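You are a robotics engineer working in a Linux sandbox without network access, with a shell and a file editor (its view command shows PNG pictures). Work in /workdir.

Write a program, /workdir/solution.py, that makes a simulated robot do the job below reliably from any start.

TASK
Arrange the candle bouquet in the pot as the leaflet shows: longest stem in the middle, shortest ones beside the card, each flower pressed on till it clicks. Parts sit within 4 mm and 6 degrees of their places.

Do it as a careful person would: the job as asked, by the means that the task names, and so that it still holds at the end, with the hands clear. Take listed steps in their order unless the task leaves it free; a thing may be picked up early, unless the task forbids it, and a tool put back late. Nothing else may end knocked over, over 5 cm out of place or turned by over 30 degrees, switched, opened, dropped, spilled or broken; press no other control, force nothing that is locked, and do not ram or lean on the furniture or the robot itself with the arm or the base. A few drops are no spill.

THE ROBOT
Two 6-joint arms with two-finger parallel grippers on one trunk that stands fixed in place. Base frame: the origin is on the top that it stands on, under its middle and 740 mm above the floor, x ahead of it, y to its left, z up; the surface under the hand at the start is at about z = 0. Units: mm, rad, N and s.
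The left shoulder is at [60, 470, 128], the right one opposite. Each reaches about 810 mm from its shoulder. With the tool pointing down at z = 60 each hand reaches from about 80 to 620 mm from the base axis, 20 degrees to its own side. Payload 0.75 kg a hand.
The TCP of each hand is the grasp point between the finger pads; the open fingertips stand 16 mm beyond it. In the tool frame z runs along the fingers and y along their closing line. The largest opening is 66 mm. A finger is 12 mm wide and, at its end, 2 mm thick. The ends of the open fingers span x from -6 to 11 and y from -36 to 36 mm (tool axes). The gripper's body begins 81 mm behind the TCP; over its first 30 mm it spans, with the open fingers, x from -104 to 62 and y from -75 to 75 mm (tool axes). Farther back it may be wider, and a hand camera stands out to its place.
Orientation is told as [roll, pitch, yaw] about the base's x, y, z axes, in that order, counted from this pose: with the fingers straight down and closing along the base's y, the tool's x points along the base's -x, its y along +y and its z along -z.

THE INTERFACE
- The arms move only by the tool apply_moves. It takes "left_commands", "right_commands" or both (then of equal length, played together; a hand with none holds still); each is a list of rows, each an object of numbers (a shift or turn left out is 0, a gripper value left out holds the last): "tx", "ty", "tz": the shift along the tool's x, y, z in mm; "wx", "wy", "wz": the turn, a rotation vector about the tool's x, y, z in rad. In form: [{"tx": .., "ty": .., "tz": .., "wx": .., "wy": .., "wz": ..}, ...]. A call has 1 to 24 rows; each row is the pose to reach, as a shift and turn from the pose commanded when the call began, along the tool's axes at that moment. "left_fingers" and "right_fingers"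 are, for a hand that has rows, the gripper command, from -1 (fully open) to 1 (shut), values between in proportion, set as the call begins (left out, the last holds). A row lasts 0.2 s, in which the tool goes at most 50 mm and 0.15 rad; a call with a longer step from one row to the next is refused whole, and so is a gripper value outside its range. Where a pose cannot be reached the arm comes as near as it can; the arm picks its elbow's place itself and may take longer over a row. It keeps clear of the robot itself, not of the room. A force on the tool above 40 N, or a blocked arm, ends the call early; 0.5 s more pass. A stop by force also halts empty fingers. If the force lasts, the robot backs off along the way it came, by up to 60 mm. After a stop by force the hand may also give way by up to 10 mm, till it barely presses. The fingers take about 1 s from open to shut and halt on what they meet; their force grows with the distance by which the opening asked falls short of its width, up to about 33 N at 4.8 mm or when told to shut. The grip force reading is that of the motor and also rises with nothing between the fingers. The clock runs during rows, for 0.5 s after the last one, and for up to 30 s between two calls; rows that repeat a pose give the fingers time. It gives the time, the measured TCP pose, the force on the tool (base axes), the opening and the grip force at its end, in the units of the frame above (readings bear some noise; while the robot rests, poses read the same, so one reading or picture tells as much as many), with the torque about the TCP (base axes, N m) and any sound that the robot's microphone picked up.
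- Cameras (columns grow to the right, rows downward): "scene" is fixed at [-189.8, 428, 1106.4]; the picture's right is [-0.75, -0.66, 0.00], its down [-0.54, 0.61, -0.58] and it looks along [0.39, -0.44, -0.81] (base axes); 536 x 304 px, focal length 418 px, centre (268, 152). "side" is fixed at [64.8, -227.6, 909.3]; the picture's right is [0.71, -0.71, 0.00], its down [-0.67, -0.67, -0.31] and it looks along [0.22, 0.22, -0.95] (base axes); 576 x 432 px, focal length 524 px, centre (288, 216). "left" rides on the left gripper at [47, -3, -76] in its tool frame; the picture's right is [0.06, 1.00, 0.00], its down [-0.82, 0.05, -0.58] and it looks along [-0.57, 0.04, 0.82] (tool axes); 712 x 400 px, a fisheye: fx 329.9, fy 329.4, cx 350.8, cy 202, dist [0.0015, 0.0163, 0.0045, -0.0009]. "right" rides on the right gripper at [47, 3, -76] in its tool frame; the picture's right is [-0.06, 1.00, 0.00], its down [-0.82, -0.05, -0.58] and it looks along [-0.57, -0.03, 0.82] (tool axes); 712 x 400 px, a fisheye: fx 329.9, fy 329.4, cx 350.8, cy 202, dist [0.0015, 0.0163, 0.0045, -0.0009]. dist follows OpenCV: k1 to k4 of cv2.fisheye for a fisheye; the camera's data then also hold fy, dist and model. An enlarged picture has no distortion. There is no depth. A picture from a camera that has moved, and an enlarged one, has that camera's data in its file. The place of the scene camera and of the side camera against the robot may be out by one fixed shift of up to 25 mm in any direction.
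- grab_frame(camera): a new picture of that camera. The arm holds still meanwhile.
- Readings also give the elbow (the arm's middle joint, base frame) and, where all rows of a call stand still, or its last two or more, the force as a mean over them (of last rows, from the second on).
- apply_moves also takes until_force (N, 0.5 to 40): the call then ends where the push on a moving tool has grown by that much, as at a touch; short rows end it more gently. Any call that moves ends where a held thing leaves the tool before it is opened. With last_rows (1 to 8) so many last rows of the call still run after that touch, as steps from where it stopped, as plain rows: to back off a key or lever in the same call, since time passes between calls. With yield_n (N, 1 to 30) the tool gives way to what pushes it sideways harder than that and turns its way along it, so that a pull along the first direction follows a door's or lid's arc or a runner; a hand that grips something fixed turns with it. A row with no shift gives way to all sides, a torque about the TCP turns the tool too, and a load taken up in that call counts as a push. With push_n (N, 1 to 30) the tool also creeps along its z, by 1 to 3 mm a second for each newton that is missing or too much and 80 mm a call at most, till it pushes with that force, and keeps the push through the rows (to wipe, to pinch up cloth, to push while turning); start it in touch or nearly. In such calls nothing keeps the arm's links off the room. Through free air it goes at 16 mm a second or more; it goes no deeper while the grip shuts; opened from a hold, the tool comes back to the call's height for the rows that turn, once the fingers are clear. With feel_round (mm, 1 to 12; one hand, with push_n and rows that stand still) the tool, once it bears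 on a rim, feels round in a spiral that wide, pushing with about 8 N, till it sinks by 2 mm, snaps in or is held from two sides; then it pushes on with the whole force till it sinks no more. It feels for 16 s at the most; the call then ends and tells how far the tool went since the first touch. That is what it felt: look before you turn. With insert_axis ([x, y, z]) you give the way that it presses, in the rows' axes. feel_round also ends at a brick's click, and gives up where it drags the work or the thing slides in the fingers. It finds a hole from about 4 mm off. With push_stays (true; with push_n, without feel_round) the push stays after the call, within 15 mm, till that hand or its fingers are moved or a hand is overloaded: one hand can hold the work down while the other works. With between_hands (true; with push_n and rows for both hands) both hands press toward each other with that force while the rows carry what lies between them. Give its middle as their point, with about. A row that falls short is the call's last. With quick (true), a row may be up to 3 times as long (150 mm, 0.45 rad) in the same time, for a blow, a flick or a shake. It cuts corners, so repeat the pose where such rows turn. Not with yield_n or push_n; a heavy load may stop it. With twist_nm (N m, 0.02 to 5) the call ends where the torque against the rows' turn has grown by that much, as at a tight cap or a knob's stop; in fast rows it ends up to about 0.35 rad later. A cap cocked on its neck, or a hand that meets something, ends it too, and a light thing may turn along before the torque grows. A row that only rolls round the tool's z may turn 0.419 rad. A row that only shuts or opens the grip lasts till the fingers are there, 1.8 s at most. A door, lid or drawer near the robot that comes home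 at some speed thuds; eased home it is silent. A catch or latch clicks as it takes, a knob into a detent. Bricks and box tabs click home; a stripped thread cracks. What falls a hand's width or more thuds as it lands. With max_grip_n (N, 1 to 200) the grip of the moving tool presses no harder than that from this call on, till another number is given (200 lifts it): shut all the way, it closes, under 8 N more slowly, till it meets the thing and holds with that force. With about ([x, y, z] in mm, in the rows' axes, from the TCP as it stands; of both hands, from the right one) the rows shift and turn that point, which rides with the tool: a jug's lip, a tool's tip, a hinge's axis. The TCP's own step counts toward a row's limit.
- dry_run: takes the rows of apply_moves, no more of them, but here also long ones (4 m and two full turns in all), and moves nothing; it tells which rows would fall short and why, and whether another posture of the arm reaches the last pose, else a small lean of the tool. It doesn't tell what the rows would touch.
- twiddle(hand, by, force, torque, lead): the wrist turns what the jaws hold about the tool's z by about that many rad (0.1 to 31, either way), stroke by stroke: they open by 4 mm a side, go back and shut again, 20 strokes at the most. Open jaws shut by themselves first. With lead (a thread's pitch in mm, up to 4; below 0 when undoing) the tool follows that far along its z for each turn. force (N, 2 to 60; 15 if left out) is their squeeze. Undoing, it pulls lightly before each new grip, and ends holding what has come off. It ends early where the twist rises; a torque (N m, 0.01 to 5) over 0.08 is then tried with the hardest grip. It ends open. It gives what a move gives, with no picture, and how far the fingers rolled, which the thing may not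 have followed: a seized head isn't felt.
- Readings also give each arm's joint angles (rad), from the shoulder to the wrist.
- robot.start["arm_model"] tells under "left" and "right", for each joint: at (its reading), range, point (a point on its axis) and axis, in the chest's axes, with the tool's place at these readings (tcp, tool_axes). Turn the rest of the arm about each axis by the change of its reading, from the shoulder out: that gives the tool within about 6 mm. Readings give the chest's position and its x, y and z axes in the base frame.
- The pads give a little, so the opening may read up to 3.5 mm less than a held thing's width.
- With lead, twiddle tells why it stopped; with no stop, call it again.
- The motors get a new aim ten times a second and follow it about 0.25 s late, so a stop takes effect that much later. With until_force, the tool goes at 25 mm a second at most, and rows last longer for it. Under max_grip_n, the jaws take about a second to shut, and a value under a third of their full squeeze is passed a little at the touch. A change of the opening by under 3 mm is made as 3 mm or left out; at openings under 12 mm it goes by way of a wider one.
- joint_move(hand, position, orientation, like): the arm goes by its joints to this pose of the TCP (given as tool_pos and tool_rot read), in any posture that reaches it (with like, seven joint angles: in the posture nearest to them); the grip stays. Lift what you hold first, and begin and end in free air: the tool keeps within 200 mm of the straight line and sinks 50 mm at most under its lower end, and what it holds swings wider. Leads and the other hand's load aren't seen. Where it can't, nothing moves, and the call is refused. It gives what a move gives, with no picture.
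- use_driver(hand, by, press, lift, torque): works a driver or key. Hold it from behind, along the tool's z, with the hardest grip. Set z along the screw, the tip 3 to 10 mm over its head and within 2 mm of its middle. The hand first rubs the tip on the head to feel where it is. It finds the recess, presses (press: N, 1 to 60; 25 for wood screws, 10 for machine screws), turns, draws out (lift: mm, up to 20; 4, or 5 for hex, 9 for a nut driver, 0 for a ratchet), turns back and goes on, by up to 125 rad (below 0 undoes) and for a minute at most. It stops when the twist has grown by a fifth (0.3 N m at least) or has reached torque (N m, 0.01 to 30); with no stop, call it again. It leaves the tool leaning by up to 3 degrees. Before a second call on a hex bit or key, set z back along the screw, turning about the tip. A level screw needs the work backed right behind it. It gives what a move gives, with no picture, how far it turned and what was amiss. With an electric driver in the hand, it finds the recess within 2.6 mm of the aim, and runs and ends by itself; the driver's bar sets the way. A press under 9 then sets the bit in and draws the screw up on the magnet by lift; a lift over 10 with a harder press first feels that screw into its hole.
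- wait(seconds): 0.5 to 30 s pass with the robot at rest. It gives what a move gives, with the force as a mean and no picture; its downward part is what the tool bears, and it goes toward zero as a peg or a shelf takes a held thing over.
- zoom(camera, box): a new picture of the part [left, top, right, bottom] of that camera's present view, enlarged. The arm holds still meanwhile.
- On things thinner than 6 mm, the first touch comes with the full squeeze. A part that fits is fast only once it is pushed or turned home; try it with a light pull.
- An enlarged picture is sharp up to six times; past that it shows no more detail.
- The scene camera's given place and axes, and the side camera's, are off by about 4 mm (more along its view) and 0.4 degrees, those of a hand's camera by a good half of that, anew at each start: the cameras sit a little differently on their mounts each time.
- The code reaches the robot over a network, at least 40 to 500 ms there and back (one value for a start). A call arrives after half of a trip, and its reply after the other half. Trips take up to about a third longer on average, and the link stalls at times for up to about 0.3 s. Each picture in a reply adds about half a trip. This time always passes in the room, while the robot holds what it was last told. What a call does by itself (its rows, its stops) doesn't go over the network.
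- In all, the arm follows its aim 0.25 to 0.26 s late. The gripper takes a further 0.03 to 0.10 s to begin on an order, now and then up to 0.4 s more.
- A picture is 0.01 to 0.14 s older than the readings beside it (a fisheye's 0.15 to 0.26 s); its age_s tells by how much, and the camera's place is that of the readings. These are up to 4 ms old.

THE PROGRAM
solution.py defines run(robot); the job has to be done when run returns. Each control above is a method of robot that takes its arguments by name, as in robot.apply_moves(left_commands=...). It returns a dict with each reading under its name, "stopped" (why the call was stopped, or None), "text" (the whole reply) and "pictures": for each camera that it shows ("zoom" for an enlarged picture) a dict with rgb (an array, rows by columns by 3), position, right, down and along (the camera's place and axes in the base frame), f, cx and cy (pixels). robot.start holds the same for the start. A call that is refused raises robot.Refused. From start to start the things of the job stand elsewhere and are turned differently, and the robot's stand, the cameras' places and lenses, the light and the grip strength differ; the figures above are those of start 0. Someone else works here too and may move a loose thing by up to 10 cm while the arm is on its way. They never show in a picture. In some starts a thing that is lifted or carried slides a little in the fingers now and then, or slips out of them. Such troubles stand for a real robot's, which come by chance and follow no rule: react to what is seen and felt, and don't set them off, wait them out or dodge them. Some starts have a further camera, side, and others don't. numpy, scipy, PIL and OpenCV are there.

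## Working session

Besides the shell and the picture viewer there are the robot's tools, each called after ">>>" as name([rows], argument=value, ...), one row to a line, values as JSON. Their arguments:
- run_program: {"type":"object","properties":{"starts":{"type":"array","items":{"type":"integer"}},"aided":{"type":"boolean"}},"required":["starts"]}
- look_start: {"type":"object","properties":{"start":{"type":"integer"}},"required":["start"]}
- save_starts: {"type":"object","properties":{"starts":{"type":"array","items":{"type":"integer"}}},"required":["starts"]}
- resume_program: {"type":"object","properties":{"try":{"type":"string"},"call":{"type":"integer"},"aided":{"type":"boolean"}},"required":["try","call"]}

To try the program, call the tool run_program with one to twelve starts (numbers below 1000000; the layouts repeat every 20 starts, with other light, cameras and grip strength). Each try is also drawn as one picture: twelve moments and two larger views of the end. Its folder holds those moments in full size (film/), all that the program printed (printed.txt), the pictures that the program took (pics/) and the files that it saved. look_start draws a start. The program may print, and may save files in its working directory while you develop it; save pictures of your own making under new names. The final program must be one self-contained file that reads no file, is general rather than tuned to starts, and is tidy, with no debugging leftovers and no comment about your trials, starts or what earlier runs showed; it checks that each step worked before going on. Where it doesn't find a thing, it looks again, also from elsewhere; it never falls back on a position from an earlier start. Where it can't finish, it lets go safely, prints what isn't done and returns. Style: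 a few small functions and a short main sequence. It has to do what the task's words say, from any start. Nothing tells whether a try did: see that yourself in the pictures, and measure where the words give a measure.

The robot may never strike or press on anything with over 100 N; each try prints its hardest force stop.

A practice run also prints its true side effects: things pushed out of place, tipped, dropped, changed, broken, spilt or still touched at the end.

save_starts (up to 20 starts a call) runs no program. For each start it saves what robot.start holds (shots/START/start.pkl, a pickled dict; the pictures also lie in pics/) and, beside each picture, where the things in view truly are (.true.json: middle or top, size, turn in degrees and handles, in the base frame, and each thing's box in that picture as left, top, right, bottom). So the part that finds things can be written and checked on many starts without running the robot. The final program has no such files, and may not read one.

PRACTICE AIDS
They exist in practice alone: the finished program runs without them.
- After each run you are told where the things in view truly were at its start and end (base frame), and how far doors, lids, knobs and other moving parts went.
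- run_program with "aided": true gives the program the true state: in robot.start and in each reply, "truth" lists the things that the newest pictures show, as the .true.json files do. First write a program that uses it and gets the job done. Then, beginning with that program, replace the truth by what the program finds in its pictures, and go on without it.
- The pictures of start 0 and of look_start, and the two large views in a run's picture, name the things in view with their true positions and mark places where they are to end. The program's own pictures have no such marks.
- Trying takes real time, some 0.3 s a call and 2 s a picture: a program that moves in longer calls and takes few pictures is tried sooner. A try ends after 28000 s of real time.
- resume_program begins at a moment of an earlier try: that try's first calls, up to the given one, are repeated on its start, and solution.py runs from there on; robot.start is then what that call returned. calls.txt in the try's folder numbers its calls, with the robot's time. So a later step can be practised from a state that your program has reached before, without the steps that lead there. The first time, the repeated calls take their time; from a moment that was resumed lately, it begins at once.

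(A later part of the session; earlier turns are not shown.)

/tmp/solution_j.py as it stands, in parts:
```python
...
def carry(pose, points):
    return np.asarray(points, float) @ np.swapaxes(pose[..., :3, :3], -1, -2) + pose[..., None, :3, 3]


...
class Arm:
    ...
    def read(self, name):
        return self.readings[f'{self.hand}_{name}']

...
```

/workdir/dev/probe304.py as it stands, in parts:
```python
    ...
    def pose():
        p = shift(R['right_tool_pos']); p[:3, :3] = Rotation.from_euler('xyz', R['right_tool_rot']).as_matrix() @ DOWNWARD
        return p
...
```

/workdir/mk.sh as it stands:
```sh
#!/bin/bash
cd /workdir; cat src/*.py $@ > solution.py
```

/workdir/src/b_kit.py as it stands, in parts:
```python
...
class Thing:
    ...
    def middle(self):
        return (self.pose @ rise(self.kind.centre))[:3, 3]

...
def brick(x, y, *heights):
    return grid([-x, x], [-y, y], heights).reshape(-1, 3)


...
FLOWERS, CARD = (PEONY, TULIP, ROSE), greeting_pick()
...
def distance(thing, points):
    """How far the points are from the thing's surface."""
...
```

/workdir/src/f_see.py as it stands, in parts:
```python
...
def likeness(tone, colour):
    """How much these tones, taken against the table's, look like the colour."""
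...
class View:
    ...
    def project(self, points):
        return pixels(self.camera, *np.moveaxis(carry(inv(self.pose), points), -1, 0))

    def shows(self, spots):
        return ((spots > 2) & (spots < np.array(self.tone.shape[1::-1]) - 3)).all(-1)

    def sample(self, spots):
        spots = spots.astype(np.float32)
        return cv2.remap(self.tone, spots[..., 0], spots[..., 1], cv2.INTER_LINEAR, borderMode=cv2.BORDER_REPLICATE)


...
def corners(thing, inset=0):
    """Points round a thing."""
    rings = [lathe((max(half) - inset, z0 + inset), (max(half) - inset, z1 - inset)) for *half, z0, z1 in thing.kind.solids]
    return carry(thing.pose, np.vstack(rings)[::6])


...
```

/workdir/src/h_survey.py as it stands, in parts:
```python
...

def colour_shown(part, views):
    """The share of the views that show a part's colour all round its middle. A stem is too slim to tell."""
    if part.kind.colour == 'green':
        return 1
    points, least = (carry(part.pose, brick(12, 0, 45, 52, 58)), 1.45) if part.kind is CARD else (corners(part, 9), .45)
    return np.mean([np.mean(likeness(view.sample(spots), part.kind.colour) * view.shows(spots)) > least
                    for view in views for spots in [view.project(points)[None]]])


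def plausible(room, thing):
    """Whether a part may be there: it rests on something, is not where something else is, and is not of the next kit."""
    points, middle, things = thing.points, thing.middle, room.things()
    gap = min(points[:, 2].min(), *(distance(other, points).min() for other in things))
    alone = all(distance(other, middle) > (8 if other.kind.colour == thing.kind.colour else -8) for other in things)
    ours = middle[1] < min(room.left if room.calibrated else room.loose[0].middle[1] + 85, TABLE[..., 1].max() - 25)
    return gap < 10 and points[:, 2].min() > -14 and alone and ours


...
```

```bash
cd /workdir && cat src/d_move.py src/e_plan.py
```

```text
    def call(self, control, **arguments):
        """Run a control of the robot; a stop or a refusal is a trouble."""
        try:
            reply = getattr(self.robot, control)(**arguments)
        except self.robot.Refused as refusal:
            raise Refusal(f'refused: {refusal}')
        self.readings.update(reply)
        self.readings['clicked'] |= 'snap' in str(reply.get('heard'))
        if reply.get('stopped'):
            self.command = self.q - SAG
            raise Trouble(reply['stopped'])
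        return reply

    def swing(self, q, halvings=4):
        """Go straight in joint space; what the robot refuses as a whole, in halves."""
        pose = links(self.side, q - SAG)[2]
        try:
            self.call('joint_move', hand=self.hand, position=pose[:3, 3].tolist(), like=np.insert(q - SAG, 2, 0).tolist(),
                      orientation=Rotation.from_matrix(pose[:3, :3] @ DOWNWARD).as_euler('xyz').tolist())
        except Refusal:
            if not halvings:
                raise
            for goal in (self.q + q) / 2, q:
                self.swing(goal, halvings - 1)
        self.command = q - SAG
        if norm((self.tool() - self.tool(q))[:3, 3]) > 40:
            raise Trouble(f'the {self.hand} arm has not arrived')

    def glide(self, way, step, rest=0, **options):
        """Command the joint angles of way in turn, in rows of about step mm."""
        start, commands = inv(links(self.side, self.command)[2]), [self.command]
        for q in way:
            move = untwist(inv(links(self.side, commands[-1])[2]) @ links(self.side, q)[2])
            count = max(norm(move[:3]), 300 * norm(move[3:])) / step
            commands += list(np.linspace(commands[-1], q, int(min(count, 20 / len(way) - 1)) + 2)[1:])
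        rows = [dict(zip(('tx', 'ty', 'tz', 'wx', 'wy', 'wz'), untwist(start @ pose).tolist()))
                for pose in links(self.side, np.array(commands[1:] + commands[-1:] * rest))[2]]
        self.call('apply_moves', **{f'{self.hand}_commands': rows, f'{self.hand}_fingers': 1 - 2 * self.opening / OPEN},
                  **options)
        self.command = commands[-1]

    def grip(self, opening):
        self.opening = opening
        self.glide([self.command], 1, rest=3)

    def holds(self):
        return max(self.width - 6, .5) < self.read('finger_gap') < self.width + 4

    def reach(self, tool):
        q = self.solve(tool)
        if slack(q) < -.04:
            raise Trouble('out of reach')
        return q

    def slide(self, tool, step=10):
        """Go straight to a pose nearby, leading each joint by its friction."""
        now = self.tool()
        move = untwist(inv(now) @ tool)
        way = np.array([self.reach(now @ twist(move * share)) for share in (.25, .5, .75, 1)])
        self.glide(way - SAG + self.bias + np.clip(way[-1] - self.q, -FRICTION, FRICTION), step, rest=2)

    def settle(self, tool, back, tolerance=1., tries=3):
        """Come to a pose from a little way back, so that every joint arrives moving."""
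        q = self.reach(tool)
        run = q - self.solve(shift(back) @ tool, q)
        run = np.sign(run) * np.maximum(abs(run), 2.5 * FRICTION)
        for _ in range(tries):
            self.glide([q - run - SAG + self.bias, q - SAG + self.bias + np.sign(run) * FRICTION], 8, rest=2)
            if norm((self.tool()[:3, 3] - tool[:3, 3]) * [1, 1, .5]) < tolerance:
                return
            self.bias = np.clip(self.bias + .5 * (q - self.q), -FRICTION, FRICTION)

    def creep(self, tool):
        """Come to a pose close by without first going back, by urging on the joints that fall short."""
        self.slide(tool, 3)
        for _ in range(10):
            if norm((self.tool()[:3, 3] - tool[:3, 3]) * [1, 1, .4]) < .7:
                return
            self.glide([self.command + .7 * (self.reach(tool) - self.q)], 2, rest=1)

    def lower(self, tool, force, step=5):
        """Sink to a pose, holding the line, till there, bearing with force or clicked; tell what height is left."""
        for _ in range(40):
            height = self.tool()[2, 3] - tool[2, 3]
            if height < 1 or self.read('force')[2] > force or self.readings['clicked']:
                break
            level, below = self.reach(rise(height) @ tool), self.reach(rise(max(height - step, 0)) @ tool)
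            self.glide([self.command + .6 * (level - self.q) + below - level], 2)
        return height

    def feel(self):
        """Feel round for a hole while pressing lightly down. The robot stops the call once the tool has sunk."""
        with suppress(Trouble):
            self.glide([self.command], 1, rest=1, push_n=8, feel_round=4, insert_axis=(-self.reading()[2, :3]).tolist())
        self.command = self.q


# ---------------------------------------------------------------- planning

class Room:
    """What the arms have to keep clear of."""

    def __init__(self, robot):
        self.readings = dict(robot.start, clicked=False)
        self.arms = [Arm(robot, hand, self.readings) for hand in SIDES]
        self.calibrated = False
        self.pot = None
        self.home = None        # where the pot stood, if it has been turned since
        self.loose = []
        self.placed = {}        # for each of the PLACES that is filled, the part in it
        self.unseen = 190       # the height up to which anything may stand, till the table has been seen
        self.far = 440          # the table is free of the leaflet up to this x
        self.errand = 0         # or up to this x, while a part is fetched from there
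        self.left = 360         # and of the next kit up to this y
        self.setbacks = 0       # the troubles since a part was last placed
        self.tried = []         # the arms that have gone for a part since then

    def other(self, arm):
        return self.arms[arm is self.arms[0]]

    def things(self, but=None):
        return [thing for thing in [self.pot, *self.placed.values(), *self.loose] if thing and thing is not but]

    def held(self):
        return [Thing(arm.load.kind, arm.tool() @ arm.load.pose) for arm in self.arms if arm.load]

    def extend(self, things):
        """The leaflet stands somewhere beyond these things."""
        self.far = max(self.far, *(thing.points[:, 0].max() + 10 for thing in things))

    def space(self, points, things):
        """The free space round points. The table and the block count as lower for fingertips, which may touch them."""
        x, y, z = np.moveaxis(points.astype(np.float32), -1, 0)
        top = np.minimum.reduce([z - self.unseen] + [distance(thing, points) for thing in things if thing.kind is BLOCK])
        table, trunk = np.maximum(top + 3, np.minimum(3 * top + 6, 9)), np.hypot(x, y)
        leaflet, next_kit = .8 * (max(self.far, self.errand) - x) + .58 * z, np.maximum(self.left - y, z - 100)
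        free = [table, leaflet, next_kit, x + 150, 640 - x, 620 - abs(y), trunk - 28, np.maximum(trunk - 58, z - 70)]
        return np.minimum.reduce(free + [distance(thing, points) for thing in things if thing.kind is not BLOCK])

    def clearance(self, arm, q, gap, things, load=None):
        centres, radii = arm.balls(q, gap, load)
        return (self.space(centres, things) - radii).min(-1)

    def apart(self, arm, q, other_q):
        """How far the arm at q is from the other arm at other_q."""
        other = self.other(arm)
        (a, ra), (b, rb) = arm.balls(q, arm.opening, arm.load), other.balls(other_q[None], other.opening, other.load)
        a, ra, b, rb = a[:, ra > 5], ra[ra > 5], b[0, rb > 5], rb[rb > 5]
        square = (a * a).sum(-1)[..., None] + (b * b).sum(-1) - 2 * a @ b.T
        return (np.sqrt(abs(square)) - ra[:, None] - rb).min((1, 2))

    def safety(self, arm, q):
        free = self.clearance(arm, q, arm.read('finger_gap'), self.things(), arm.load)
        return np.minimum(free, self.apart(arm, q, self.other(arm).q) - 20)


def passable(room, arm, a, b, margins, wide):
    """Whether the way from joint angles a to b is clear by wide; near its ends it may be as tight as they are."""
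    ends = arm.balls(np.linspace(a, b, 5), OPEN)[0]
    length = norm(np.diff(ends, axis=0), axis=-1).max(-1).sum()
    share = np.linspace(0, 1, int(length / 20) + 3)[1:-1]
    need = np.minimum(margins[0] + .1 * length * share, margins[1] + .1 * length * (1 - share)) - 3
    for part in (slice(1, None, 3), slice(None)):
        if len(share[part]) and (room.safety(arm, a + np.outer(share[part], b - a)) < np.minimum(need[part], wide)).any():
            return False
    return True


def scatter(arm, ends):
    """Joint angles round the ends of a way: raised, drawn back, folded towards the rest pose, with the wrist turned."""
    tools, (up, back, inward, fold, unwind, stir) = arm.tool(ends), RANDOM.random((6, 45, 2, 1)) ** 1.5
    home = unit(([60, -470 * arm.side, 0] - tools[:, :3, 3]) * [1, 1, 0])
    q = arm.solve(shift(up * [0, 0, 280] - 100 * back * tools[:, :3, 2] + 220 * inward * home) @ tools, ends)
    wrist = np.arange(6) > 2
    q += fold * np.where(wrist, unwind, 1) * (REST - q) + wrist * stir * RANDOM.normal(0, .7, q.shape)
    return np.r_[[REST], q[slack(q) > 0]]


def detour(room, arm, goal, wide):
    """A short way to goal that is clear by wide; or None."""
    ends = np.array([arm.q, goal])
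    nodes = scatter(arm, ends)
    nodes = np.r_[ends, nodes[room.safety(arm, nodes) > wide]]
    margin, free = room.safety(arm, nodes), set()
    tight = np.r_[0, 0, 80 / np.minimum(margin[2:], 150)]
    cost = norm((nodes[:, None] - nodes) * [1, 1, 1, .3, .4, .2], axis=-1) * (2 + tight + tight[:, None]) + .8
    for _ in range(200):
        following, legs = dijkstra(cost, indices=1, return_predecessors=True)[1], [(0, 0)]
        if following[0] < 0:
            break
        while legs[-1][1] != 1:
            legs.append((legs[-1][1], following[legs[-1][1]]))
        for i, j in legs[1:]:
            if (i, j) not in free and not passable(room, arm, nodes[i], nodes[j], margin[[i, j]], wide):
                cost[i, j] = cost[j, i] = np.inf
                break
            free.add((i, j))
        else:
            return [nodes[j] for _, j in legs[1:]]


def stops(arm, a, b):
    """Stops on the way from joint angles a to b. Where the tool would bow out or sag, the robot takes a way of its own."""
    way = arm.tool(np.linspace(a, b, 9))[:, :3, 3]
    bow, sag = norm(way - np.linspace(way[0], way[-1], 9), axis=1).max(), way[[0, -1], 2].min() - way[:, 2].min()
    if bow < 80 and sag < 25 and abs(b - a).max() < 1.8:
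        return [b]
    middle = a + (b - a) * (.5 if abs(a[4] + b[4]) > .15 or a[4] * b[4] > 0 else .35)     # not with the wrist straight
    return stops(arm, a, middle) + stops(arm, middle, b)


def travel(room, arm, *goals):
    """Go to one of the goals (joint angles), by as wide a way as can be found."""
    for wide, goal in product((40, 40, 28, 28, 18, 18, 18, 12, 12, 12), goals):
        way = detour(room, arm, goal, wide)
        if way:
            for corner in way:
                for q in stops(arm, arm.q, corner):
                    arm.swing(q)
            return
    raise NoWay(f'no free way for the {arm.hand} arm')


def park(room, arm):
    if abs(arm.q - REST).max() > .1:
        travel(room, arm, REST)
    if not arm.load and arm.opening < OPEN:
        arm.grip(OPEN)


def rate(room, arm, part, pose, grasps):
    """For each grasp and turn, by what margin the arm can come, hold the part at pose, and go."""
    tools = pose @ part.kind.turns @ np.array([grasp.tool for grasp in grasps])[:, None]
    widths = np.array([grasp.width for grasp in grasps])
    q = arm.solve(tools, np.zeros(6))
    stages = [(arm.solve(tools @ rise(-d), q), SPARE) for d in (0, 20, 45)]
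    stages += [(arm.solve(rise(d) @ tools, q), 0) for d in (20, 45)]
    free = np.min([np.minimum(60 * slack(v) + 2, 40 * (abs(v[..., 4]) - .1)) for v, _ in stages], 0)
    free[np.max([abs(v - q).max(-1) for v, _ in stages], 0) > .7] = -9
    limber = free.clip(0, 30) / 20
    for (v, spare), width in product(stages, np.unique(widths)):
        live = (free > 0) & (widths == width)[:, None]
        free[live] = np.minimum(free[live], room.clearance(arm, v[live], width + spare, room.things(but=part)))
    free[free > 0] = np.minimum(free[free > 0], room.apart(arm, stages[2][0][free > 0], REST) - 45)
    roomy = free.copy()
    for height in 40, 90:
        v = arm.solve(rise(height) @ tools[free > 0] @ rise(-45), q[free > 0])
        roomy[free > 0] = np.minimum(roomy[free > 0], room.clearance(arm, v, widths.min() + SPARE, room.things(but=part)))
    own = []
    for grasp in grasps:
        balls = hand_balls(grasp.width + SPARE)
        own.append((distance(Thing(part.kind, inv(grasp.tool)), balls[:, :3]) - balls[:, 3]).min())
    return np.minimum(free, np.clip(np.add(own, 3), -9, 7)[:, None]) + roomy.clip(0, 30) / 10 + limber - 1


@dataclass(eq=False)
class Move:
    """One arm takes the part in this grasp, for a place in the bouquet or else for a spot on the table."""
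    merit: float
    arm: Arm
    part: Thing
    grasp: Grasp
    place: Thing = None
    spot: np.ndarray = None


def best_move(room, part, goal):
    """The arm and the grasp that suit both taking the part and setting it down at goal."""
    moves, grasps = [], part.kind.grasps
    for arm in room.arms:
        pick, put = (rate(room, arm, part, pose, grasps) for pose in (part.pose, goal))
        for grasp, turn, margin in zip(grasps, pick.argmax(1), np.minimum(pick.max(1), put.max(1))):
            merit = margin - grasp.cost - 3 * max(3 - margin, 0) - 9 * (margin < 0) - min(2 * room.tried.count(arm), 4)
            moves.append(Move(merit, arm, part, replace(grasp, tool=part.kind.turns[turn] @ grasp.tool)))
    return max(moves, key=lambda move: move.merit)


def free_spots(room, kind, count):
    """Poses in which a part may be put down on the open table."""
    points = RANDOM.uniform([120, -250, 0], [400, 200, 0], (300, 3))
    free = np.minimum.reduce([distance(thing, points) for thing in room.things()] + [norm(points, axis=1) - 70])
    points = points[np.argsort(-np.minimum(free, 60 + kind.length / 3) - RANDOM.random(300))[:count]]
    lying = rise(min(kind.solids[0][:-2]) + 2) @ spin(np.pi / 2, 1, 2) @ rise(-kind.centre)
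    return [shift(point) @ (rise(1) if kind in FLOWERS and i % 2 else spin(RANDOM.uniform(0, 7)) @ lying)
            for i, point in enumerate(points)]


def release_pose(room, place):
    """Where a part is let go: a flower pressed home, the others just short of the floor of their hole."""
    return room.pot.pose @ place.pose @ rise(0 if place in STEM_UNDER else SHORT_BY)


def plan(room, part, place):
    """Bring the part to its place, or first to a spot on the table where it can be taken better."""
    goal = release_pose(room, place)
    best = replace(best_move(room, part, goal), place=place)
    for count, enough in (16, 1), (80, -5):
        for spot in free_spots(room, part.kind, count) if best.merit < enough else ():
            first = best_move(room, part, spot)
            merit = min(first.merit, best_move(room, Thing(part.kind, spot), goal).merit) - 2
            if merit > best.merit:
                best = replace(first, merit=merit, spot=spot)
    return best


def slot_merit(room):
    """How well the card can be brought to its slot with the pot as it stands: at once, or by way of the table."""
    goal, card = release_pose(room, PLACES[-1]), next(thing for thing in room.loose if thing.kind is CARD)
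    pick, put = (max(rate(room, arm, card, pose, grasps).max() for arm in room.arms)
                 for pose, grasps in [(card.pose, FLAT_GRASPS), (goal, WIDE_GRASPS)])
    return max(best_move(room, card, goal).merit, min(pick - 3, put - 4))


def home_merit(room):
    """Above zero if the pot is as good as back where it stood."""
    off = untwist(inv(room.home) @ room.pot.pose)
    return 7 - max(norm(off[:2]) / 5.5, np.degrees(abs(off[5])) / 3.2)


def pulled(room, handle, angle):
    """The room as it will be once the pot is pulled round by the stem in this place."""
    pivot, after = room.pot.pose @ shift(-TRAIL * unit(handle.pose[:3, 3] * [1, 1, 0])), copy(room)
    after.pot, after.placed = copy(room.pot), {place: copy(part) for place, part in room.placed.items()}
    move_pot(after, pivot @ spin(angle) @ inv(pivot) @ room.pot.pose)
    return after


def plan_turn(room, merit_of):
    """The grip on a stem, and the angle by which to pull the pot round, that raise the merit most; or None."""
    options, now = [], merit_of(room)
    for handle, angle in product(HANDLES, np.radians(range(-90, 91, 10))):
        stem, stages = room.placed[handle], [pulled(room, handle, share * angle) for share in (0, .8, 1.05)]
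        merit = min(map(merit_of, stages[1:])) - abs(angle)
        elbowroom = min(room.space(carry(stage.pot.pose, lathe((62, -55))), room.loose).min() for stage in stages[1:])
        for arm in room.arms if merit > now + .1 and elbowroom > 14 else ():
            free = np.min([rate(stage, arm, part, nearest_turn(part.pose, stem.pose), LOW_GRASPS)
                           for stage in stages for part in [stage.placed[handle]]], 0)
            i, turn = np.unravel_index(free.argmax(), free.shape)
            grasp = replace(LOW_GRASPS[i], tool=TURNS[turn] @ LOW_GRASPS[i].tool)
            if free.max() > 2:
                options.append((Move(merit + min(2 * free.max() - 8, free.max() / 2), arm, stem, grasp, handle), angle))
    return max(options, key=lambda option: option[0].merit, default=None)
```

```bash
cd /workdir && sed -e "s/^        out.append('c%.0f.*/        R=[(m,colour_shown(t,V)) for t,m in C if t.kind is CARD and off(t)<16]; F=[(m,colour_shown(t,V)) for t,m in C if t.kind is CARD and off(t)>35 and plausible(room,t)]; out.append('R%.2f*%.2f'%max(R+[(0,0)])+' F%.2f*%.2f'%max(F+[(0,0)]))/" dev/partstats.py > dev/cardstats2.py && (timeout 560 python dev/cardstats2.py 3 runs/033_* runs/045_start234 runs/045_start206 > /tmp/c1.txt 2>&1 & timeout 560 python dev/cardstats2.py 3 runs/035_* runs/044_* runs/045_start212 runs/045_start201 > /tmp/c2.txt 2>&1; wait); cat /tmp/c1.txt /tmp/c2.txt
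```

```text
104 R0.60*0.58 F0.28*0.67 22s
208 R0.67*0.58 F0.13*0.42 20s
217 R0.58*0.50 F0.25*0.50 22s
227 R0.59*0.67 F0.31*0.75 | R0.66*0.75 F0.30*0.08 | R0.64*0.67 F0.28*0.17 18s
241 R0.50*0.42 F0.38*0.00 24s
253 R0.59*0.58 F0.26*0.50 | R0.57*0.58 F0.15*0.50 | R0.54*0.73 F0.44*0.00 19s
234 R0.55*0.67 F0.28*0.75 | R0.52*0.08 F0.45*0.17 | R0.64*0.08 F0.52*0.25 19s
206 R0.59*0.75 F0.27*0.50 | R0.63*0.75 F0.40*0.25 | R0.63*0.75 F0.30*0.08 16s
211 R0.60*0.50 F0.44*0.17 | R0.71*0.64 F0.36*0.00 | R0.65*0.45 F0.81*0.09 19s
214 R0.51*0.67 F0.20*0.50 24s
227 R0.61*0.67 F0.30*0.75 20s
233 R0.58*0.67 F0.31*0.83 | R0.00*0.00 F0.00*0.00 7s
243 R0.49*0.50 F0.59*0.33 | R0.59*0.75 F0.05*0.58 24s
269 R0.65*0.67 F0.35*0.08 21s
204 R0.53*0.42 F0.53*0.08 22s
218 R0.62*0.50 F0.11*0.50 | R0.58*0.75 F0.33*0.00 | R0.63*0.75 F0.00*0.00 20s
238 R0.65*0.50 F0.12*0.25 20s
244 R0.61*0.50 F0.60*0.08 22s
258 R0.59*0.75 F0.26*0.67 20s
304 R0.64*0.58 F0.42*0.08 | R0.59*0.42 F0.09*0.58 | R0.55*0.50 F0.26*0.08 19s
212 R0.60*0.50 F0.29*0.75 | R0.63*0.50 F0.29*0.08 | R0.00*0.00 F0.57*0.08 15s
```

```bash
cd /workdir && sed -e "s/^        out.append('c%.0f.*/        B=room.loose[0]; S=lambda t: t.pose[2,2]>.99 and distance(B,t.pose[:3,3])<-2; R=[(m,colour_shown(t,V)) for t,m in C if t.kind is CARD and off(t)<16 and S(t)]; F=[(m,colour_shown(t,V)) for t,m in C if t.kind is CARD and off(t)>16 and S(t)]; out.append('R%.2f*%.2f'%max(R+[(0,0)])+' F%.2f*%.2f'%max(F+[(0,0)]))/" dev/partstats.py > dev/cardstats2.py && (timeout 570 python dev/cardstats2.py 6 runs/033_* runs/045_start234 runs/045_start206 runs/045_start216 > /tmp/c1.txt 2>&1 & timeout 570 python dev/cardstats2.py 6 runs/035_start211 runs/035_start243 runs/044_start2[014]* runs/044_start304 runs/045_start212 runs/045_start201 runs/045_start209 > /tmp/c2.txt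 2>&1; wait); cat /tmp/c1.txt /tmp/c2.txt
```

```text
104 R0.60*0.58 F0.00*0.00 21s
208 R0.67*0.58 F0.00*0.00 21s
217 R0.58*0.50 F0.00*0.00 23s
227 R0.59*0.67 F0.00*0.00 | R0.66*0.75 F0.00*0.00 | R0.00*0.00 F0.00*0.00 | R0.64*0.58 F0.00*0.00 | R0.62*0.58 F0.00*0.00 | R0.64*0.58 F0.00*0.00 16s
241 R0.50*0.42 F0.00*0.00 25s
253 R0.59*0.58 F0.00*0.00 | R0.57*0.58 F0.00*0.00 | R0.54*0.73 F0.00*0.00 | R0.58*0.83 F0.00*0.00 14s
234 R0.00*0.00 F0.00*0.00 | R0.00*0.00 F0.21*0.25 | R0.00*0.00 F0.22*0.42 | R0.00*0.00 F0.21*0.33 | R0.00*0.00 F0.18*0.25 | R0.00*0.00 F0.00*0.00 22s
206 R0.59*0.75 F0.00*0.00 | R0.00*0.00 F0.00*0.00 | R0.00*0.00 F0.17*0.00 | R0.00*0.00 F0.24*0.08 | R0.00*0.00 F0.19*0.17 | R0.00*0.00 F0.19*0.08 13s
211 R0.60*0.50 F0.00*0.00 | R0.00*0.00 F0.00*0.00 | R0.65*0.45 F0.00*0.00 | R0.62*0.42 F0.00*0.00 | R0.63*0.50 F0.00*0.00 20s
243 R0.49*0.50 F0.00*0.00 | R0.59*0.75 F0.00*0.00 21s
204 R0.53*0.42 F0.00*0.00 20s
218 R0.62*0.50 F0.00*0.00 | R0.58*0.75 F0.00*0.00 | R0.63*0.75 F0.00*0.00 | R0.61*0.67 F0.00*0.00 | R0.00*0.00 F0.00*0.00 13s
244 R0.61*0.50 F0.00*0.00 23s
304 R0.64*0.58 F0.00*0.00 | R0.59*0.42 F0.00*0.00 | R0.55*0.50 F0.00*0.00 | R0.59*0.83 F0.00*0.00 | R0.57*0.50 F0.00*0.00 | R0.00*0.00 F0.00*0.00 23s
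```

```bash
cd /workdir && python - <<'E'
p='src/h_survey.py'; s=open(p).read()
s=s.replace('''def colour_shown(part, views):
    """The share of the views that show a part's colour all round its middle. A stem is too slim to tell."""
    if part.kind.colour == 'green':
        return 1
''','''def colour_shown(block, part, views):
    """The share of the views that show a part's colour all round its middle; 1 for a stem and for what is in its seat."""
    seated = part.pose[2, 2] > .98 and distance(block, carry(part.pose, [[0, 0, 8]]))[0] < -6
    if part.kind.colour == 'green' or seated and part.kind is CARD:
        return 1
''')
open('/tmp/try_h.py','w').write(s)
E
grep -n "colour_shown" src/*.py dev/*.py | cut -c1-150
```

```text
src/h_survey.py:95:def colour_shown(part, views):
src/h_survey.py:129:    found = [(thing, match * colour_shown(thing, views)) for thing, match in found if match > .22]
dev/cardstats2.py:23:        M=[(t,m*colour_shown(t,V)) for t,m in C if m>.22 and t.kind is not BLOCK]
dev/cardstats2.py:25:        B=room.loose[0]; S=lambda t: t.pose[2,2]>.99 and distance(B,t.pose[:3,3])<-2; R=[(m,colour_shown(t,V)) for t,m in C if t.
dev/partstats.py:23:        M=[(t,m*colour_shown(t,V)) for t,m in C if m>.22 and t.kind is not BLOCK]
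```

```bash
cd /workdir && python - <<'E'
p='src/h_survey.py'; s=open(p).read()
old=s[s.index('def colour_shown(part, views):'):s.index('def plausible(')]
new='''def colour_shown(block, part, views):
    """The share of the views that show a part's colour all round its middle.

    A stem is too slim to tell, and a card that stands in the block needs little proof.
    """
    if part.kind.colour == 'green':
        return 1
    points, least = (carry(part.pose, brick(12, 0, 45, 52, 58)), 1.45) if part.kind is CARD else (corners(part, 9), .45)
    share = np.mean([np.mean(likeness(view.sample(spots), part.kind.colour) * view.shows(spots)) > least
                     for view in views for spots in [view.project(points)[None]]])
    seated = part.kind is CARD and part.pose[2, 2] > .98 and distance(block, carry(part.pose, [[0, 0, 8]]))[0] < -6
    return max(share, .6 * seated)


'''
s=s.replace(old,new).replace("match * colour_shown(thing, views))","match * colour_shown(block, thing, views))")
open(p,'w').write(s)
p='dev/partstats.py'; s=open(p).read(); open(p,'w').write(s.replace('colour_shown(t,V)','colour_shown(room.loose[0],t,V)'))
E
./mk.sh; (timeout 570 python dev/partstats.py 4 runs/033_start241 runs/033_start227 runs/045_start234 runs/045_start206 runs/044_start304 > /tmp/c1.txt 2>&1 & timeout 570 python dev/partstats.py 4 runs/035_start211 runs/035_start243 runs/044_start2[014]* runs/045_start212 runs/045_start201 > /tmp/c2.txt 2>&1; wait); cat /tmp/c1.txt /tmp/c2.txt
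```

```text
241 c30/9 f41 25s
227 c39/23 f28 | c50/3 f43 | c43/5 | c38/8 13s
234 c37/21 f23 | c0/8 -gr | c0/13 -gr | c0/14 -gr 24s
206 c44/14 f32 | c47/10 f52 | c47/2 | c37/15 16s
304 c39/27 f42 | c36/0 f23 | c33/2 f47 | c50/11 f17 23s
211 c36/15 f43 | c45/2 f51 | c39/7 | c37/0 18s
243 c29/20 f31 | c44/0 f34 23s
204 c32/13 f56 21s
218 c37/0 f49 | c44/0 f45 | c47/0 f17 | c41/9 f16 23s
244 c37/5 f42 23s
212 c36/21 f40 | c38/2 f50 | c0/5 -gr | c0/14 -gr 16s
201 c32/13 f41 | c33/0 | c44/20 | c29/22 16s
```

```bash
cd /workdir && cat src/f_see.py src/g_pot.py
```

```text
# ---------------------------------------------------------------- seeing

# From which hue to which (degrees), and how strong.
COLOURS = {'clay': (14, 31.3, .6), 'wood': (31.3, 42.5, .45), 'yellow': (41, 68, .8), 'green': (70, 150, .4),
           'purple': (-130, -34, .3), 'pink': (-42, 16, .36), 'print': (-20, 22, .3), 'stick': (27, 44, .45),
           'leaf': (58, 150, .25)}


def tones(rgb):
    """Two colour differences and the brightness, all as logarithms. An overexposed red is redder than it shows."""
    rgb = np.moveaxis(cv2.GaussianBlur(rgb.astype(np.float32), (0, 0), .8), -1, 0)
    (r, g, b), cut_off = np.log(rgb + 6), .1 * ramp(rgb[0], 245, 254) * ramp(rgb[1], 245, 225)
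    return np.dstack([r + cut_off - (g + b) / 2, .866 * (g - b), np.maximum(np.maximum(r, g), b)])


def table_tone(rgb):
    """The tone of the grey table, which fills most of the lit part of the picture."""
    tone = tones(rgb).reshape(-1, 3)
    lit = tone[tone[:, 2] > np.percentile(tone[:, 2], 90) - .8]
    return np.median(lit[norm((lit - np.median(lit, 0))[:, :2], axis=1) < .2], 0)


def ramp(x, low, high):
    return np.clip((x - low) / (high - low), 0, 1)


def likeness(tone, colour):
    """How much these tones, taken against the table's, look like the colour."""
    strength, light = np.hypot(tone[..., 0], tone[..., 1]), tone[..., 2]
    if colour == 'hole':
        return -light / .6
    if colour == 'dark':
        return ramp(light, -.55, -.7) * (1 - likeness(tone, 'green'))
    if colour == 'table':
        return (strength < .2) & (abs(light) < .35)
    if colour == 'white':                   # brighter than the table, or warmer, in the glow of the block or the pot
        plain = np.clip(1.2 + 2.5 * light, .3, 2.7) + ramp(tone[..., 0], .08, .16)
        return np.maximum(ramp(strength, .48, .36) * plain, 1.5 * likeness(tone, 'print'))
    hue, (low, high, usual) = np.degrees(np.arctan2(tone[..., 1], tone[..., 0])), COLOURS[colour]
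    if colour in ('green', 'yellow'):       # in the pot's glow a stem turns dark olive, and a rose deep orange
        low = low - (28 * ramp(light, -.5, -.9) if colour == 'green' else 6 * ramp(strength, .7, .9))
    shade = np.clip(1.2 - 1.5 * light, .6, 2) if colour == 'stick' else 1
    return ramp(np.minimum(hue - low, high - hue), -1.5, 1.5) * ramp(strength / usual, .2, .9) * shade


def pixels(camera, x, y, z):
    """Where points, given in the camera's axes, are in its picture."""
    if camera.get('model') == 'fisheye':
        off = np.hypot(x, y) + 1e-9
        angle = np.arctan2(off, z)
        z = off / (angle * np.polyval([*camera['dist'][::-1], 1], angle * angle) + 1e-9)
    return np.stack([camera['cx'] + camera['f'] * x / z, camera['cy'] + camera.get('fy', camera['f']) * y / z], -1)


class View:
    """A picture from a hand camera: the whole frame, or enlarged round some points."""

    def __init__(self, room, arm, points=None):
        arm.call('wait', seconds=.5)
        self.room, self.arm, self.q = room, arm, arm.q
        self.hands = np.vstack([each.body() for each in room.arms])
        self.other_tool = room.other(arm).tool()
        if points is None:
            self.camera = arm.call('grab_frame', camera=arm.hand)['pictures'][arm.hand]
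        else:
            spots = pixels(arm.camera, *carry(inv(arm.eye(self.q)), points).T)
            size = np.array(arm.camera['rgb'].shape[1::-1])
            half = np.clip(np.ptp(spots, axis=0).max() / 2 + 25, 50, 195)
            centre = np.clip((spots.min(0) + spots.max(0)) / 2, half, size - half)
            box = np.r_[centre - half, centre + half].astype(int).tolist()
            self.camera = arm.call('zoom', camera=arm.hand, box=box)['pictures']['zoom']
        rgb = self.camera.pop('rgb')
        if arm.white is None:
            arm.white = table_tone(rgb)
        self.tone = (tones(rgb) - arm.white).astype(np.float32)
        self.offset = inv(arm.reading() @ arm.mount) @ lens(self.camera)
        self.place()

    def place(self):
        self.pose = self.arm.eye(self.q) @ self.offset

    def project(self, points):
        return pixels(self.camera, *np.moveaxis(carry(inv(self.pose), points), -1, 0))

    def shows(self, spots):
        return ((spots > 2) & (spots < np.array(self.tone.shape[1::-1]) - 3)).all(-1)

    def sample(self, spots):
        spots = spots.astype(np.float32)
        return cv2.remap(self.tone, spots[..., 0], spots[..., 1], cv2.INTER_LINEAR, borderMode=cv2.BORDER_REPLICATE)


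def outline(view, pose, pieces, is_hole):
    """Points on the outline of convex pieces, or of a hole through them, with their normals in the picture."""
    hulls = []
    for piece in pieces:
        piece = carry(pose, piece)
        ring = piece[cv2.convexHull(view.project(piece).astype(np.float32), returnPoints=False)[:, 0]]
        corners = view.project(ring)
        sides = np.roll(corners, -1, 0) - corners
        arc = np.r_[0, np.cumsum(norm(sides, axis=1))]
        marks = np.linspace(0, arc[-1], int(np.clip(arc[-1] / 10, 16, 120)), endpoint=False)
        points = np.stack([np.interp(marks, arc, np.r_[v, v[0]]) for v in ring.T], 1)
        normals = unit(sides[:, ::-1] * [1, -1])
        hulls.append((points, normals[np.searchsorted(arc, marks, 'right') - 1], normals, (normals * corners).sum(1)))
    kept = []
    for hull in hulls:
        spots, keep = view.project(hull[0]), np.ones(len(hull[0]), bool)
        for other in hulls:
            if other is not hull:
                outside = (spots @ other[2].T - other[3]).max(1)
                keep &= outside < 0 if is_hole else outside > 2
        kept.append(np.c_[hull[0], hull[1]][keep & view.shows(spots)])
    return np.split(np.vstack(kept), [3], 1)


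def screened(points, eyes, balls, things, colour=None):
    """Whether the points are hidden from the eyes by balls or things, or stand before a thing of their colour."""
    way, steps = unit(eyes - points)[..., None, :], np.arange(-128, 130, 5)
    rays, offsets = points[..., None, :] + way * steps[:, None], balls[:, :3] - points[..., None, :]
    along, reach = (offsets * way).sum(-1), norm(eyes - points, axis=-1)[..., None] - balls[:, 3] - 10
    hidden = ((along > 0) & (along < reach) & ((offsets ** 2).sum(-1) - along ** 2 < (balls[:, 3] + 2.5) ** 2)).any(-1)
    for thing in things:
        hidden |= (distance(thing, rays if thing.kind.colour == colour else rays[..., steps > 3, :]) < 1).any(-1)
    return hidden


def others(room, thing):
    """All that is known in the room, but for the thing itself."""
    things = room.things() + room.held()
    alike = [other for other in things if other.kind.name == thing.kind.name]
    itself = min(alike, key=lambda other: norm(other.middle - thing.middle), default=None)
    return [other for other in things if other is not itself]


def edges(view, pose, kind, reach, things):
    """The outline points in plain sight, their normals in the picture, how far out the edge lies (nan: none), their weight."""
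    found = []
    for colour, pieces in kind.shapes:
        points, normals = outline(view, pose, pieces, colour == 'hole')
        plain = ~screened(points, view.pose[:3, 3], view.hands, things, colour)
        points, normals = points[plain], normals[plain]
        if not len(points):
            continue
        steps = np.arange(-26.5, 27) * reach / 20
        scale = view.camera['f'] / carry(inv(view.pose), points)[:, 2:]
        tone = view.sample(view.project(points)[:, None] + (steps * scale)[..., None] * normals[:, None])
        total = np.cumsum(likeness(tone, colour), 1)
        contrast = (2 * total[:, 6:47] - total[:, :41] - total[:, 12:53]) / 6
        best = (contrast * (1 - .3 * np.linspace(-1, 1, 41) ** 2)).argmax(1)
        out = np.where(contrast.max(1) > .4, (best - 20) * reach / 20, np.nan)
        ragged = np.searchsorted(kind.ragged, carry(inv(pose), points)[:, 2]) == 1
        found.append(np.c_[points, normals, out, np.where(ragged, .05, 1)])
    return np.vstack(found + [np.zeros((0, 7))])


def fit(thing, views, spread, pivot=0, shake=.05, reaches=(8, 5, 3, 2, 1.5)):
    """The thing's pose that brings its outline onto the edges in the views; the share and number of points that match.

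    spread tells how far it may be off: sideways, up, in tilt and in turn, about the point pivot up its axis.
    shake tells how far each camera may be off (or: sideways and up), and the views are corrected by what is found.
    """
    centre, things = (thing.pose @ rise(pivot))[:3, 3], others(views[0].room, thing)
    prior = 1 / np.r_[np.repeat(spread, [2, 1, 2, 1]), np.resize(shake, 2 * len(views))] ** 2
    upright = [spin(np.arctan2(-view.pose[2, 0], view.pose[2, 1]))[:2, :2] for view in views]
    total, pose = np.zeros(len(prior)), thing.pose
    for reach in reaches:
        rows, gaps, weights, shown = [], [], [], np.zeros(2)
        for i, view in enumerate(views):
            found = edges(view, pose, thing.kind, reach, things)
            shown += len(found), found[:, 6].sum()
            points, normals, out, weight = np.split(found[np.isfinite(found[:, 5])], [3, 5, 6], 1)
            local = carry(inv(view.pose), points)
            across = np.c_[normals, -(normals * local[:, :2]).sum(1) / local[:, 2]] @ view.pose[:3, :3].T
            nudged = np.kron(np.eye(len(views))[i], normals @ upright[i])
            rows.append(np.c_[across, np.cross(points - centre - total[:3], across), nudged])
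            gaps.append(out[:, 0])
            weights.append(weight[:, 0])
        rows, gaps, weights, step = np.vstack(rows), np.concatenate(gaps), np.concatenate(weights), np.zeros(len(prior))
        for scale in (reach, reach / 2, reach / 4, reach / 4):
            trust = rows.T * weights / (1 + weights ** .5 * ((gaps - rows @ step) / scale) ** 2) ** 2
            step = np.linalg.solve(trust @ rows + np.diag(prior), trust @ gaps - prior * total)
        total += step
        pose = shift(centre) @ twist(total[:6]) @ shift(-centre) @ thing.pose
        for view, axes, nudge in zip(views, upright, step[6:].reshape(-1, 2)):
            view.pose = view.pose @ shift(np.r_[-axes @ nudge, 0])
    matched = weights @ np.exp(-weights ** .5 * (1.5 * (gaps - rows @ step) / reach) ** 2)
    return pose, matched / (shown[1] + 1e-9) * min(shown[0] / 30, 1), matched


def sight(room, arm, eyes, thing):
    """The share of the thing that stands out plainly for this arm's camera, from each of the eyes."""
    points = thing.points[np.searchsorted(thing.kind.ragged, Thing(thing.kind, np.eye(4)).points[:, 2]) != 1]
    points = points[::len(points) // 30 + 1]
    return 1 - screened(points, eyes[:, None], room.other(arm).body(), others(room, thing), thing.kind.colour).mean(1)


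def crowding(heading, other):
    """The cost of two views that look along nearly the same line, and so tell little of depth."""
    return -np.log(np.sin(heading - other) ** 2 + .03)


def turn_to(room, arm, points, slopes, known=(), things=(), closest=160, roll=.6):
    """Point the arm's camera at the points, from above by slopes (degrees), with the things in sight.

    It looks across the known views; a first view leaves room for a second one across it.
    """
    middle, count = (points.min(0) + points.max(0)) / 2, 4000
    closest = max(closest, 2.2 * norm(points - middle, axis=1).max())
    away, heading = closest + 250 * RANDOM.random(count) ** 2, RANDOM.uniform(0, 2 * np.pi, count)
    eyes = shift(middle) @ spin(heading) @ pitch(np.radians(90 + RANDOM.uniform(*slopes, count))) @ rise(-away)
    tools = eyes @ spin(RANDOM.normal(0, roll, count)) @ pitch(RANDOM.uniform(.35, .5, count)) @ shift(-arm.mount[:3, 3])
    q = arm.solve(tools)
    cost = (away - closest) / 200 + .08 * norm(q - arm.q, axis=1)
    good = np.flatnonzero((slack(q) > .15) & (abs(q[:, 4]) > .3) & (tools[:, 2, 3] > 75))
    margin = room.safety(arm, q[good])
    cost[good] -= np.minimum(margin, 50) / 50
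    good = good[margin > 18][np.argsort(cost[good[margin > 18]])]
    good = np.concatenate([good[heading[good] // .2 == sector][:16] for sector in range(32)])
    q, heading, cost = q[good], heading[good], cost[good]
    cost -= 4 * sum(sight(room, arm, eyes[good, :3, 3], thing) for thing in things)
    if known:
        cost += np.max([crowding(heading, np.arctan2(*(middle - pose[:3, 3])[1::-1])) for pose in known], 0)
    else:
        cost += (cost + crowding(heading[:, None], heading)).min(1, initial=99)
    travel(room, arm, *q[np.argsort(cost)[:5]])


def corners(thing, inset=0):
    """Points round a thing."""
    rings = [lathe((max(half) - inset, z0 + inset), (max(half) - inset, z1 - inset)) for *half, z0, z1 in thing.kind.solids]
    return carry(thing.pose, np.vstack(rings)[::6])


def look(room, arm, things, slopes, known=(), frame=None):
    """An enlarged view of the things, or of the points frame, from a new place."""
    frame = np.vstack([corners(thing) for thing in things]) if frame is None else frame
    turn_to(room, arm, frame, slopes, known, things)
    return View(room, arm, frame)


def best_fit(things, views, *spread, **options):
    """The best of some guesses, fitted to the views, and its match. A slim thing must not win by being hidden."""
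    poses, results = [view.pose for view in views], []
    for thing in things:
        pose, match, count = fit(thing, views, *spread, **options)
        results.append((match if thing.kind in FLOWERS else match * count, Thing(thing.kind, pose), match))
        for view, pose in zip(views, poses):
            view.pose = pose
    return max(results, key=lambda result: result[0])[1:]
# ---------------------------------------------------------------- finding the pot, and calibrating on it

SWEEP = [(230, 150), (380, 170), (330, 20), (380, -50), (330, -210), (140, -120)]
TABLE = grid(np.arange(-120, 601, 4), np.arange(-440, 361, 4), np.arange(2, 180, 4)).astype(np.float32)


def sweep(room):
    """Whole frames of the table from above, from many sides, taken by empty hands."""
    views, arms = [], [arm for arm in room.arms if not arm.load]
    for x, y in SWEEP:
        arm = arms[0 if y > 0 else -1]
        park(room, room.other(arm))
        for slopes in (45, 60), (60, 85):
            with suppress(NoWay):
                turn_to(room, arm, np.array([[x, y, 40]]), slopes, [view.pose for view in views[-2:]], closest=270)
                views.append(View(room, arm))
    park(room, arm)
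    return views


def fit_body(pose, view):
    return fit(Thing(POT_BODY, pose), [view], [30, 30, .05, .001], -30, reaches=(60, 40, 25, 15, 8, 5))[:2]


def move_pot(room, pose):
    for thing in room.placed.values():
        thing.pose = pose @ inv(room.pot.pose) @ thing.pose
    room.pot = room.pot or Thing(POT, pose)
    room.pot.pose = pose


def find_pot(room, views):
    """The pot stands where most views show clay, turned so that its holes fall on dark spots."""
    points = TABLE[:, :, 13]
    votes = sum(likeness(view.sample(spots), 'clay') * view.shows(spots)
                for view in views for spots in [view.project(points)])
    votes = ndimage.gaussian_filter(votes, 8)
    pose, darkness = shift([*points.reshape(-1, 3)[votes.argmax(), :2], POT_TOP]), 0
    turns = spin(np.radians(np.arange(0, 360, 2)))
    for view in views:
        seen, match = fit_body(pose, view)
        light = view.sample(view.project(carry(seen @ turns, [[x, y, -1] for *_, x, y in HOLES + [SLOT]])))[..., 2]
        darkness = darkness + (np.median(light) - light).clip(0, .6).sum(1) * (match > .4)
    pose = pose @ turns[ndimage.gaussian_filter1d(darkness, 1.5, mode='wrap').argmax()]
    pot, _ = best_fit([Thing(POT, pose)], views, [9, .01, 1e-4, .05], shake=2, reaches=(25, 12, 8, 6, 5))
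    if not darkness.any():
        raise Trouble('the pot is not to be seen')
    move_pot(room, pot.pose)


def adjust(room, sightings):
    """Fit the pot's place and both arms' calibrations to all sightings of the pot."""
    def misfit(x):
        room.pot.pose = shift([*x[:2], POT_TOP]) @ spin(x[2])
        gaps = [x[3:]]
        for arm, values in zip(room.arms, x[3:].reshape(2, -1)):
            arm.calibration = values * SPREAD
            if sightings[arm]:
                q, seen = map(np.array, zip(*sightings[arm]))
                gaps += list(untwist(inv(room.pot.pose) @ arm.eye(q) @ seen) / np.repeat([.7, .0035], 3))
        return np.concatenate(gaps)

    start = np.r_[untwist(room.pot.pose)[[0, 1, 5]], np.ravel([arm.calibration / SPREAD for arm in room.arms])]
    misfit(least_squares(misfit, start, loss='soft_l1', f_scale=2, ftol=1e-4).x)


def calibrate(room, sightings, slopes, count):
    """Add about count sightings of the pot for each arm."""
    for arm in room.arms:
        park(room, room.other(arm))
        seen = sightings[arm]
        wanted, eyes = len(seen) + count, [arm.eye(q) for q, _ in seen]
        for _ in range(2 * count):
            turn_to(room, arm, corners(room.pot), slopes, eyes, [room.pot], roll=1.)
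            pose, match = fit_body(room.pot.pose, View(room, arm))
            limit = max(80 / (1 + len(seen)), 16)
            if match < .2 or norm((pose - room.pot.pose)[:3, 3]) > limit:
                raise Trouble('the pot is not where it was')
            view = View(room, arm, corners(Thing(POT, pose)))
            eyes.append(view.pose)
            turned = [Thing(POT, pose @ spin(angle)) for angle in (-.12, 0, .12)]
            pot, match = best_fit(turned, [view], [9, 9, .1, .1], reaches=(6, 4, 3, 2, 1.5))
            if match > .5 and norm(untwist(inv(room.pot.pose) @ pot.pose)[3:]) < limit / 300:
                seen.append((view.q, view.offset @ inv(view.pose) @ pot.pose))
                adjust(room, sightings)
            if len(seen) == wanted:
                break
        if len(seen) < 3:
            raise Trouble(f'the {arm.hand} camera does not make out the pot')
```

```bash
cd /workdir && ./mk.sh && mkdir -p old/src_l && cp src/*.py old/src_l/ && python -c "import ast,sys; ast.parse(open('solution.py').read()); print('ok')" && python -m pyflakes solution.py 2>&1 | head; grep -nE "open\(|truth|pickle|/workdir|print\(" solution.py; wc solution.py; md5sum solution.py; cat dev/judge.py
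```

```text
ok
python3.13: No module named pyflakes
1573:        print(f'Trouble: {trouble}.')
1616:    print('The bouquet is finished.' if finished else f"Not done: {', '.join(undone)}.")
 1616 10318 77815 solution.py
3e5b5372cf8a3429235f9d39996157f4  solution.py
"""stdin lines: start | pot x y yaw | L x y z | M.. M.. S.. S.. | card x y z yaw | peony | tulips | roses  (just the numbers, in the printed order)"""
import sys,re,numpy as np
G={'L':[(0,4,125)],'M':[(34,32,106),(-34,32,106)],'S':[(38,-20,87),(-38,-20,87)],'C':[(0,-46,77)],'P':[(0,4,215)],'T':[(34,32,180),(-34,32,180)],'R':[(38,-20,139),(-38,-20,139)]}
for line in sys.stdin:
    v=[float(x) for x in re.findall(r'-?\d+\.?\d*',line)]
    if not v: continue
    s,px,py,yaw=v[:4]; v=v[4:]; a=np.radians(yaw); R=np.array([[np.cos(a),np.sin(a)],[-np.sin(a),np.cos(a)]]); out=[]
    for k in 'LMMSSCPTTRR':
        p=v[:3]; v=v[3:]; l=np.r_[R@(np.array(p[:2])-[px,py]),p[2]]
        out.append((k,min(np.linalg.norm(l-g) for g in G[k])))
        if k=='C': cy=(v.pop(0)-yaw+90)%180-90
    print(int(s),'worst %.1f'%max(d for _,d in out),' '.join('%s%.1f'%o for o in out),'card turn %.0f'%cy, 'LEFTOVER' if v else '')
```

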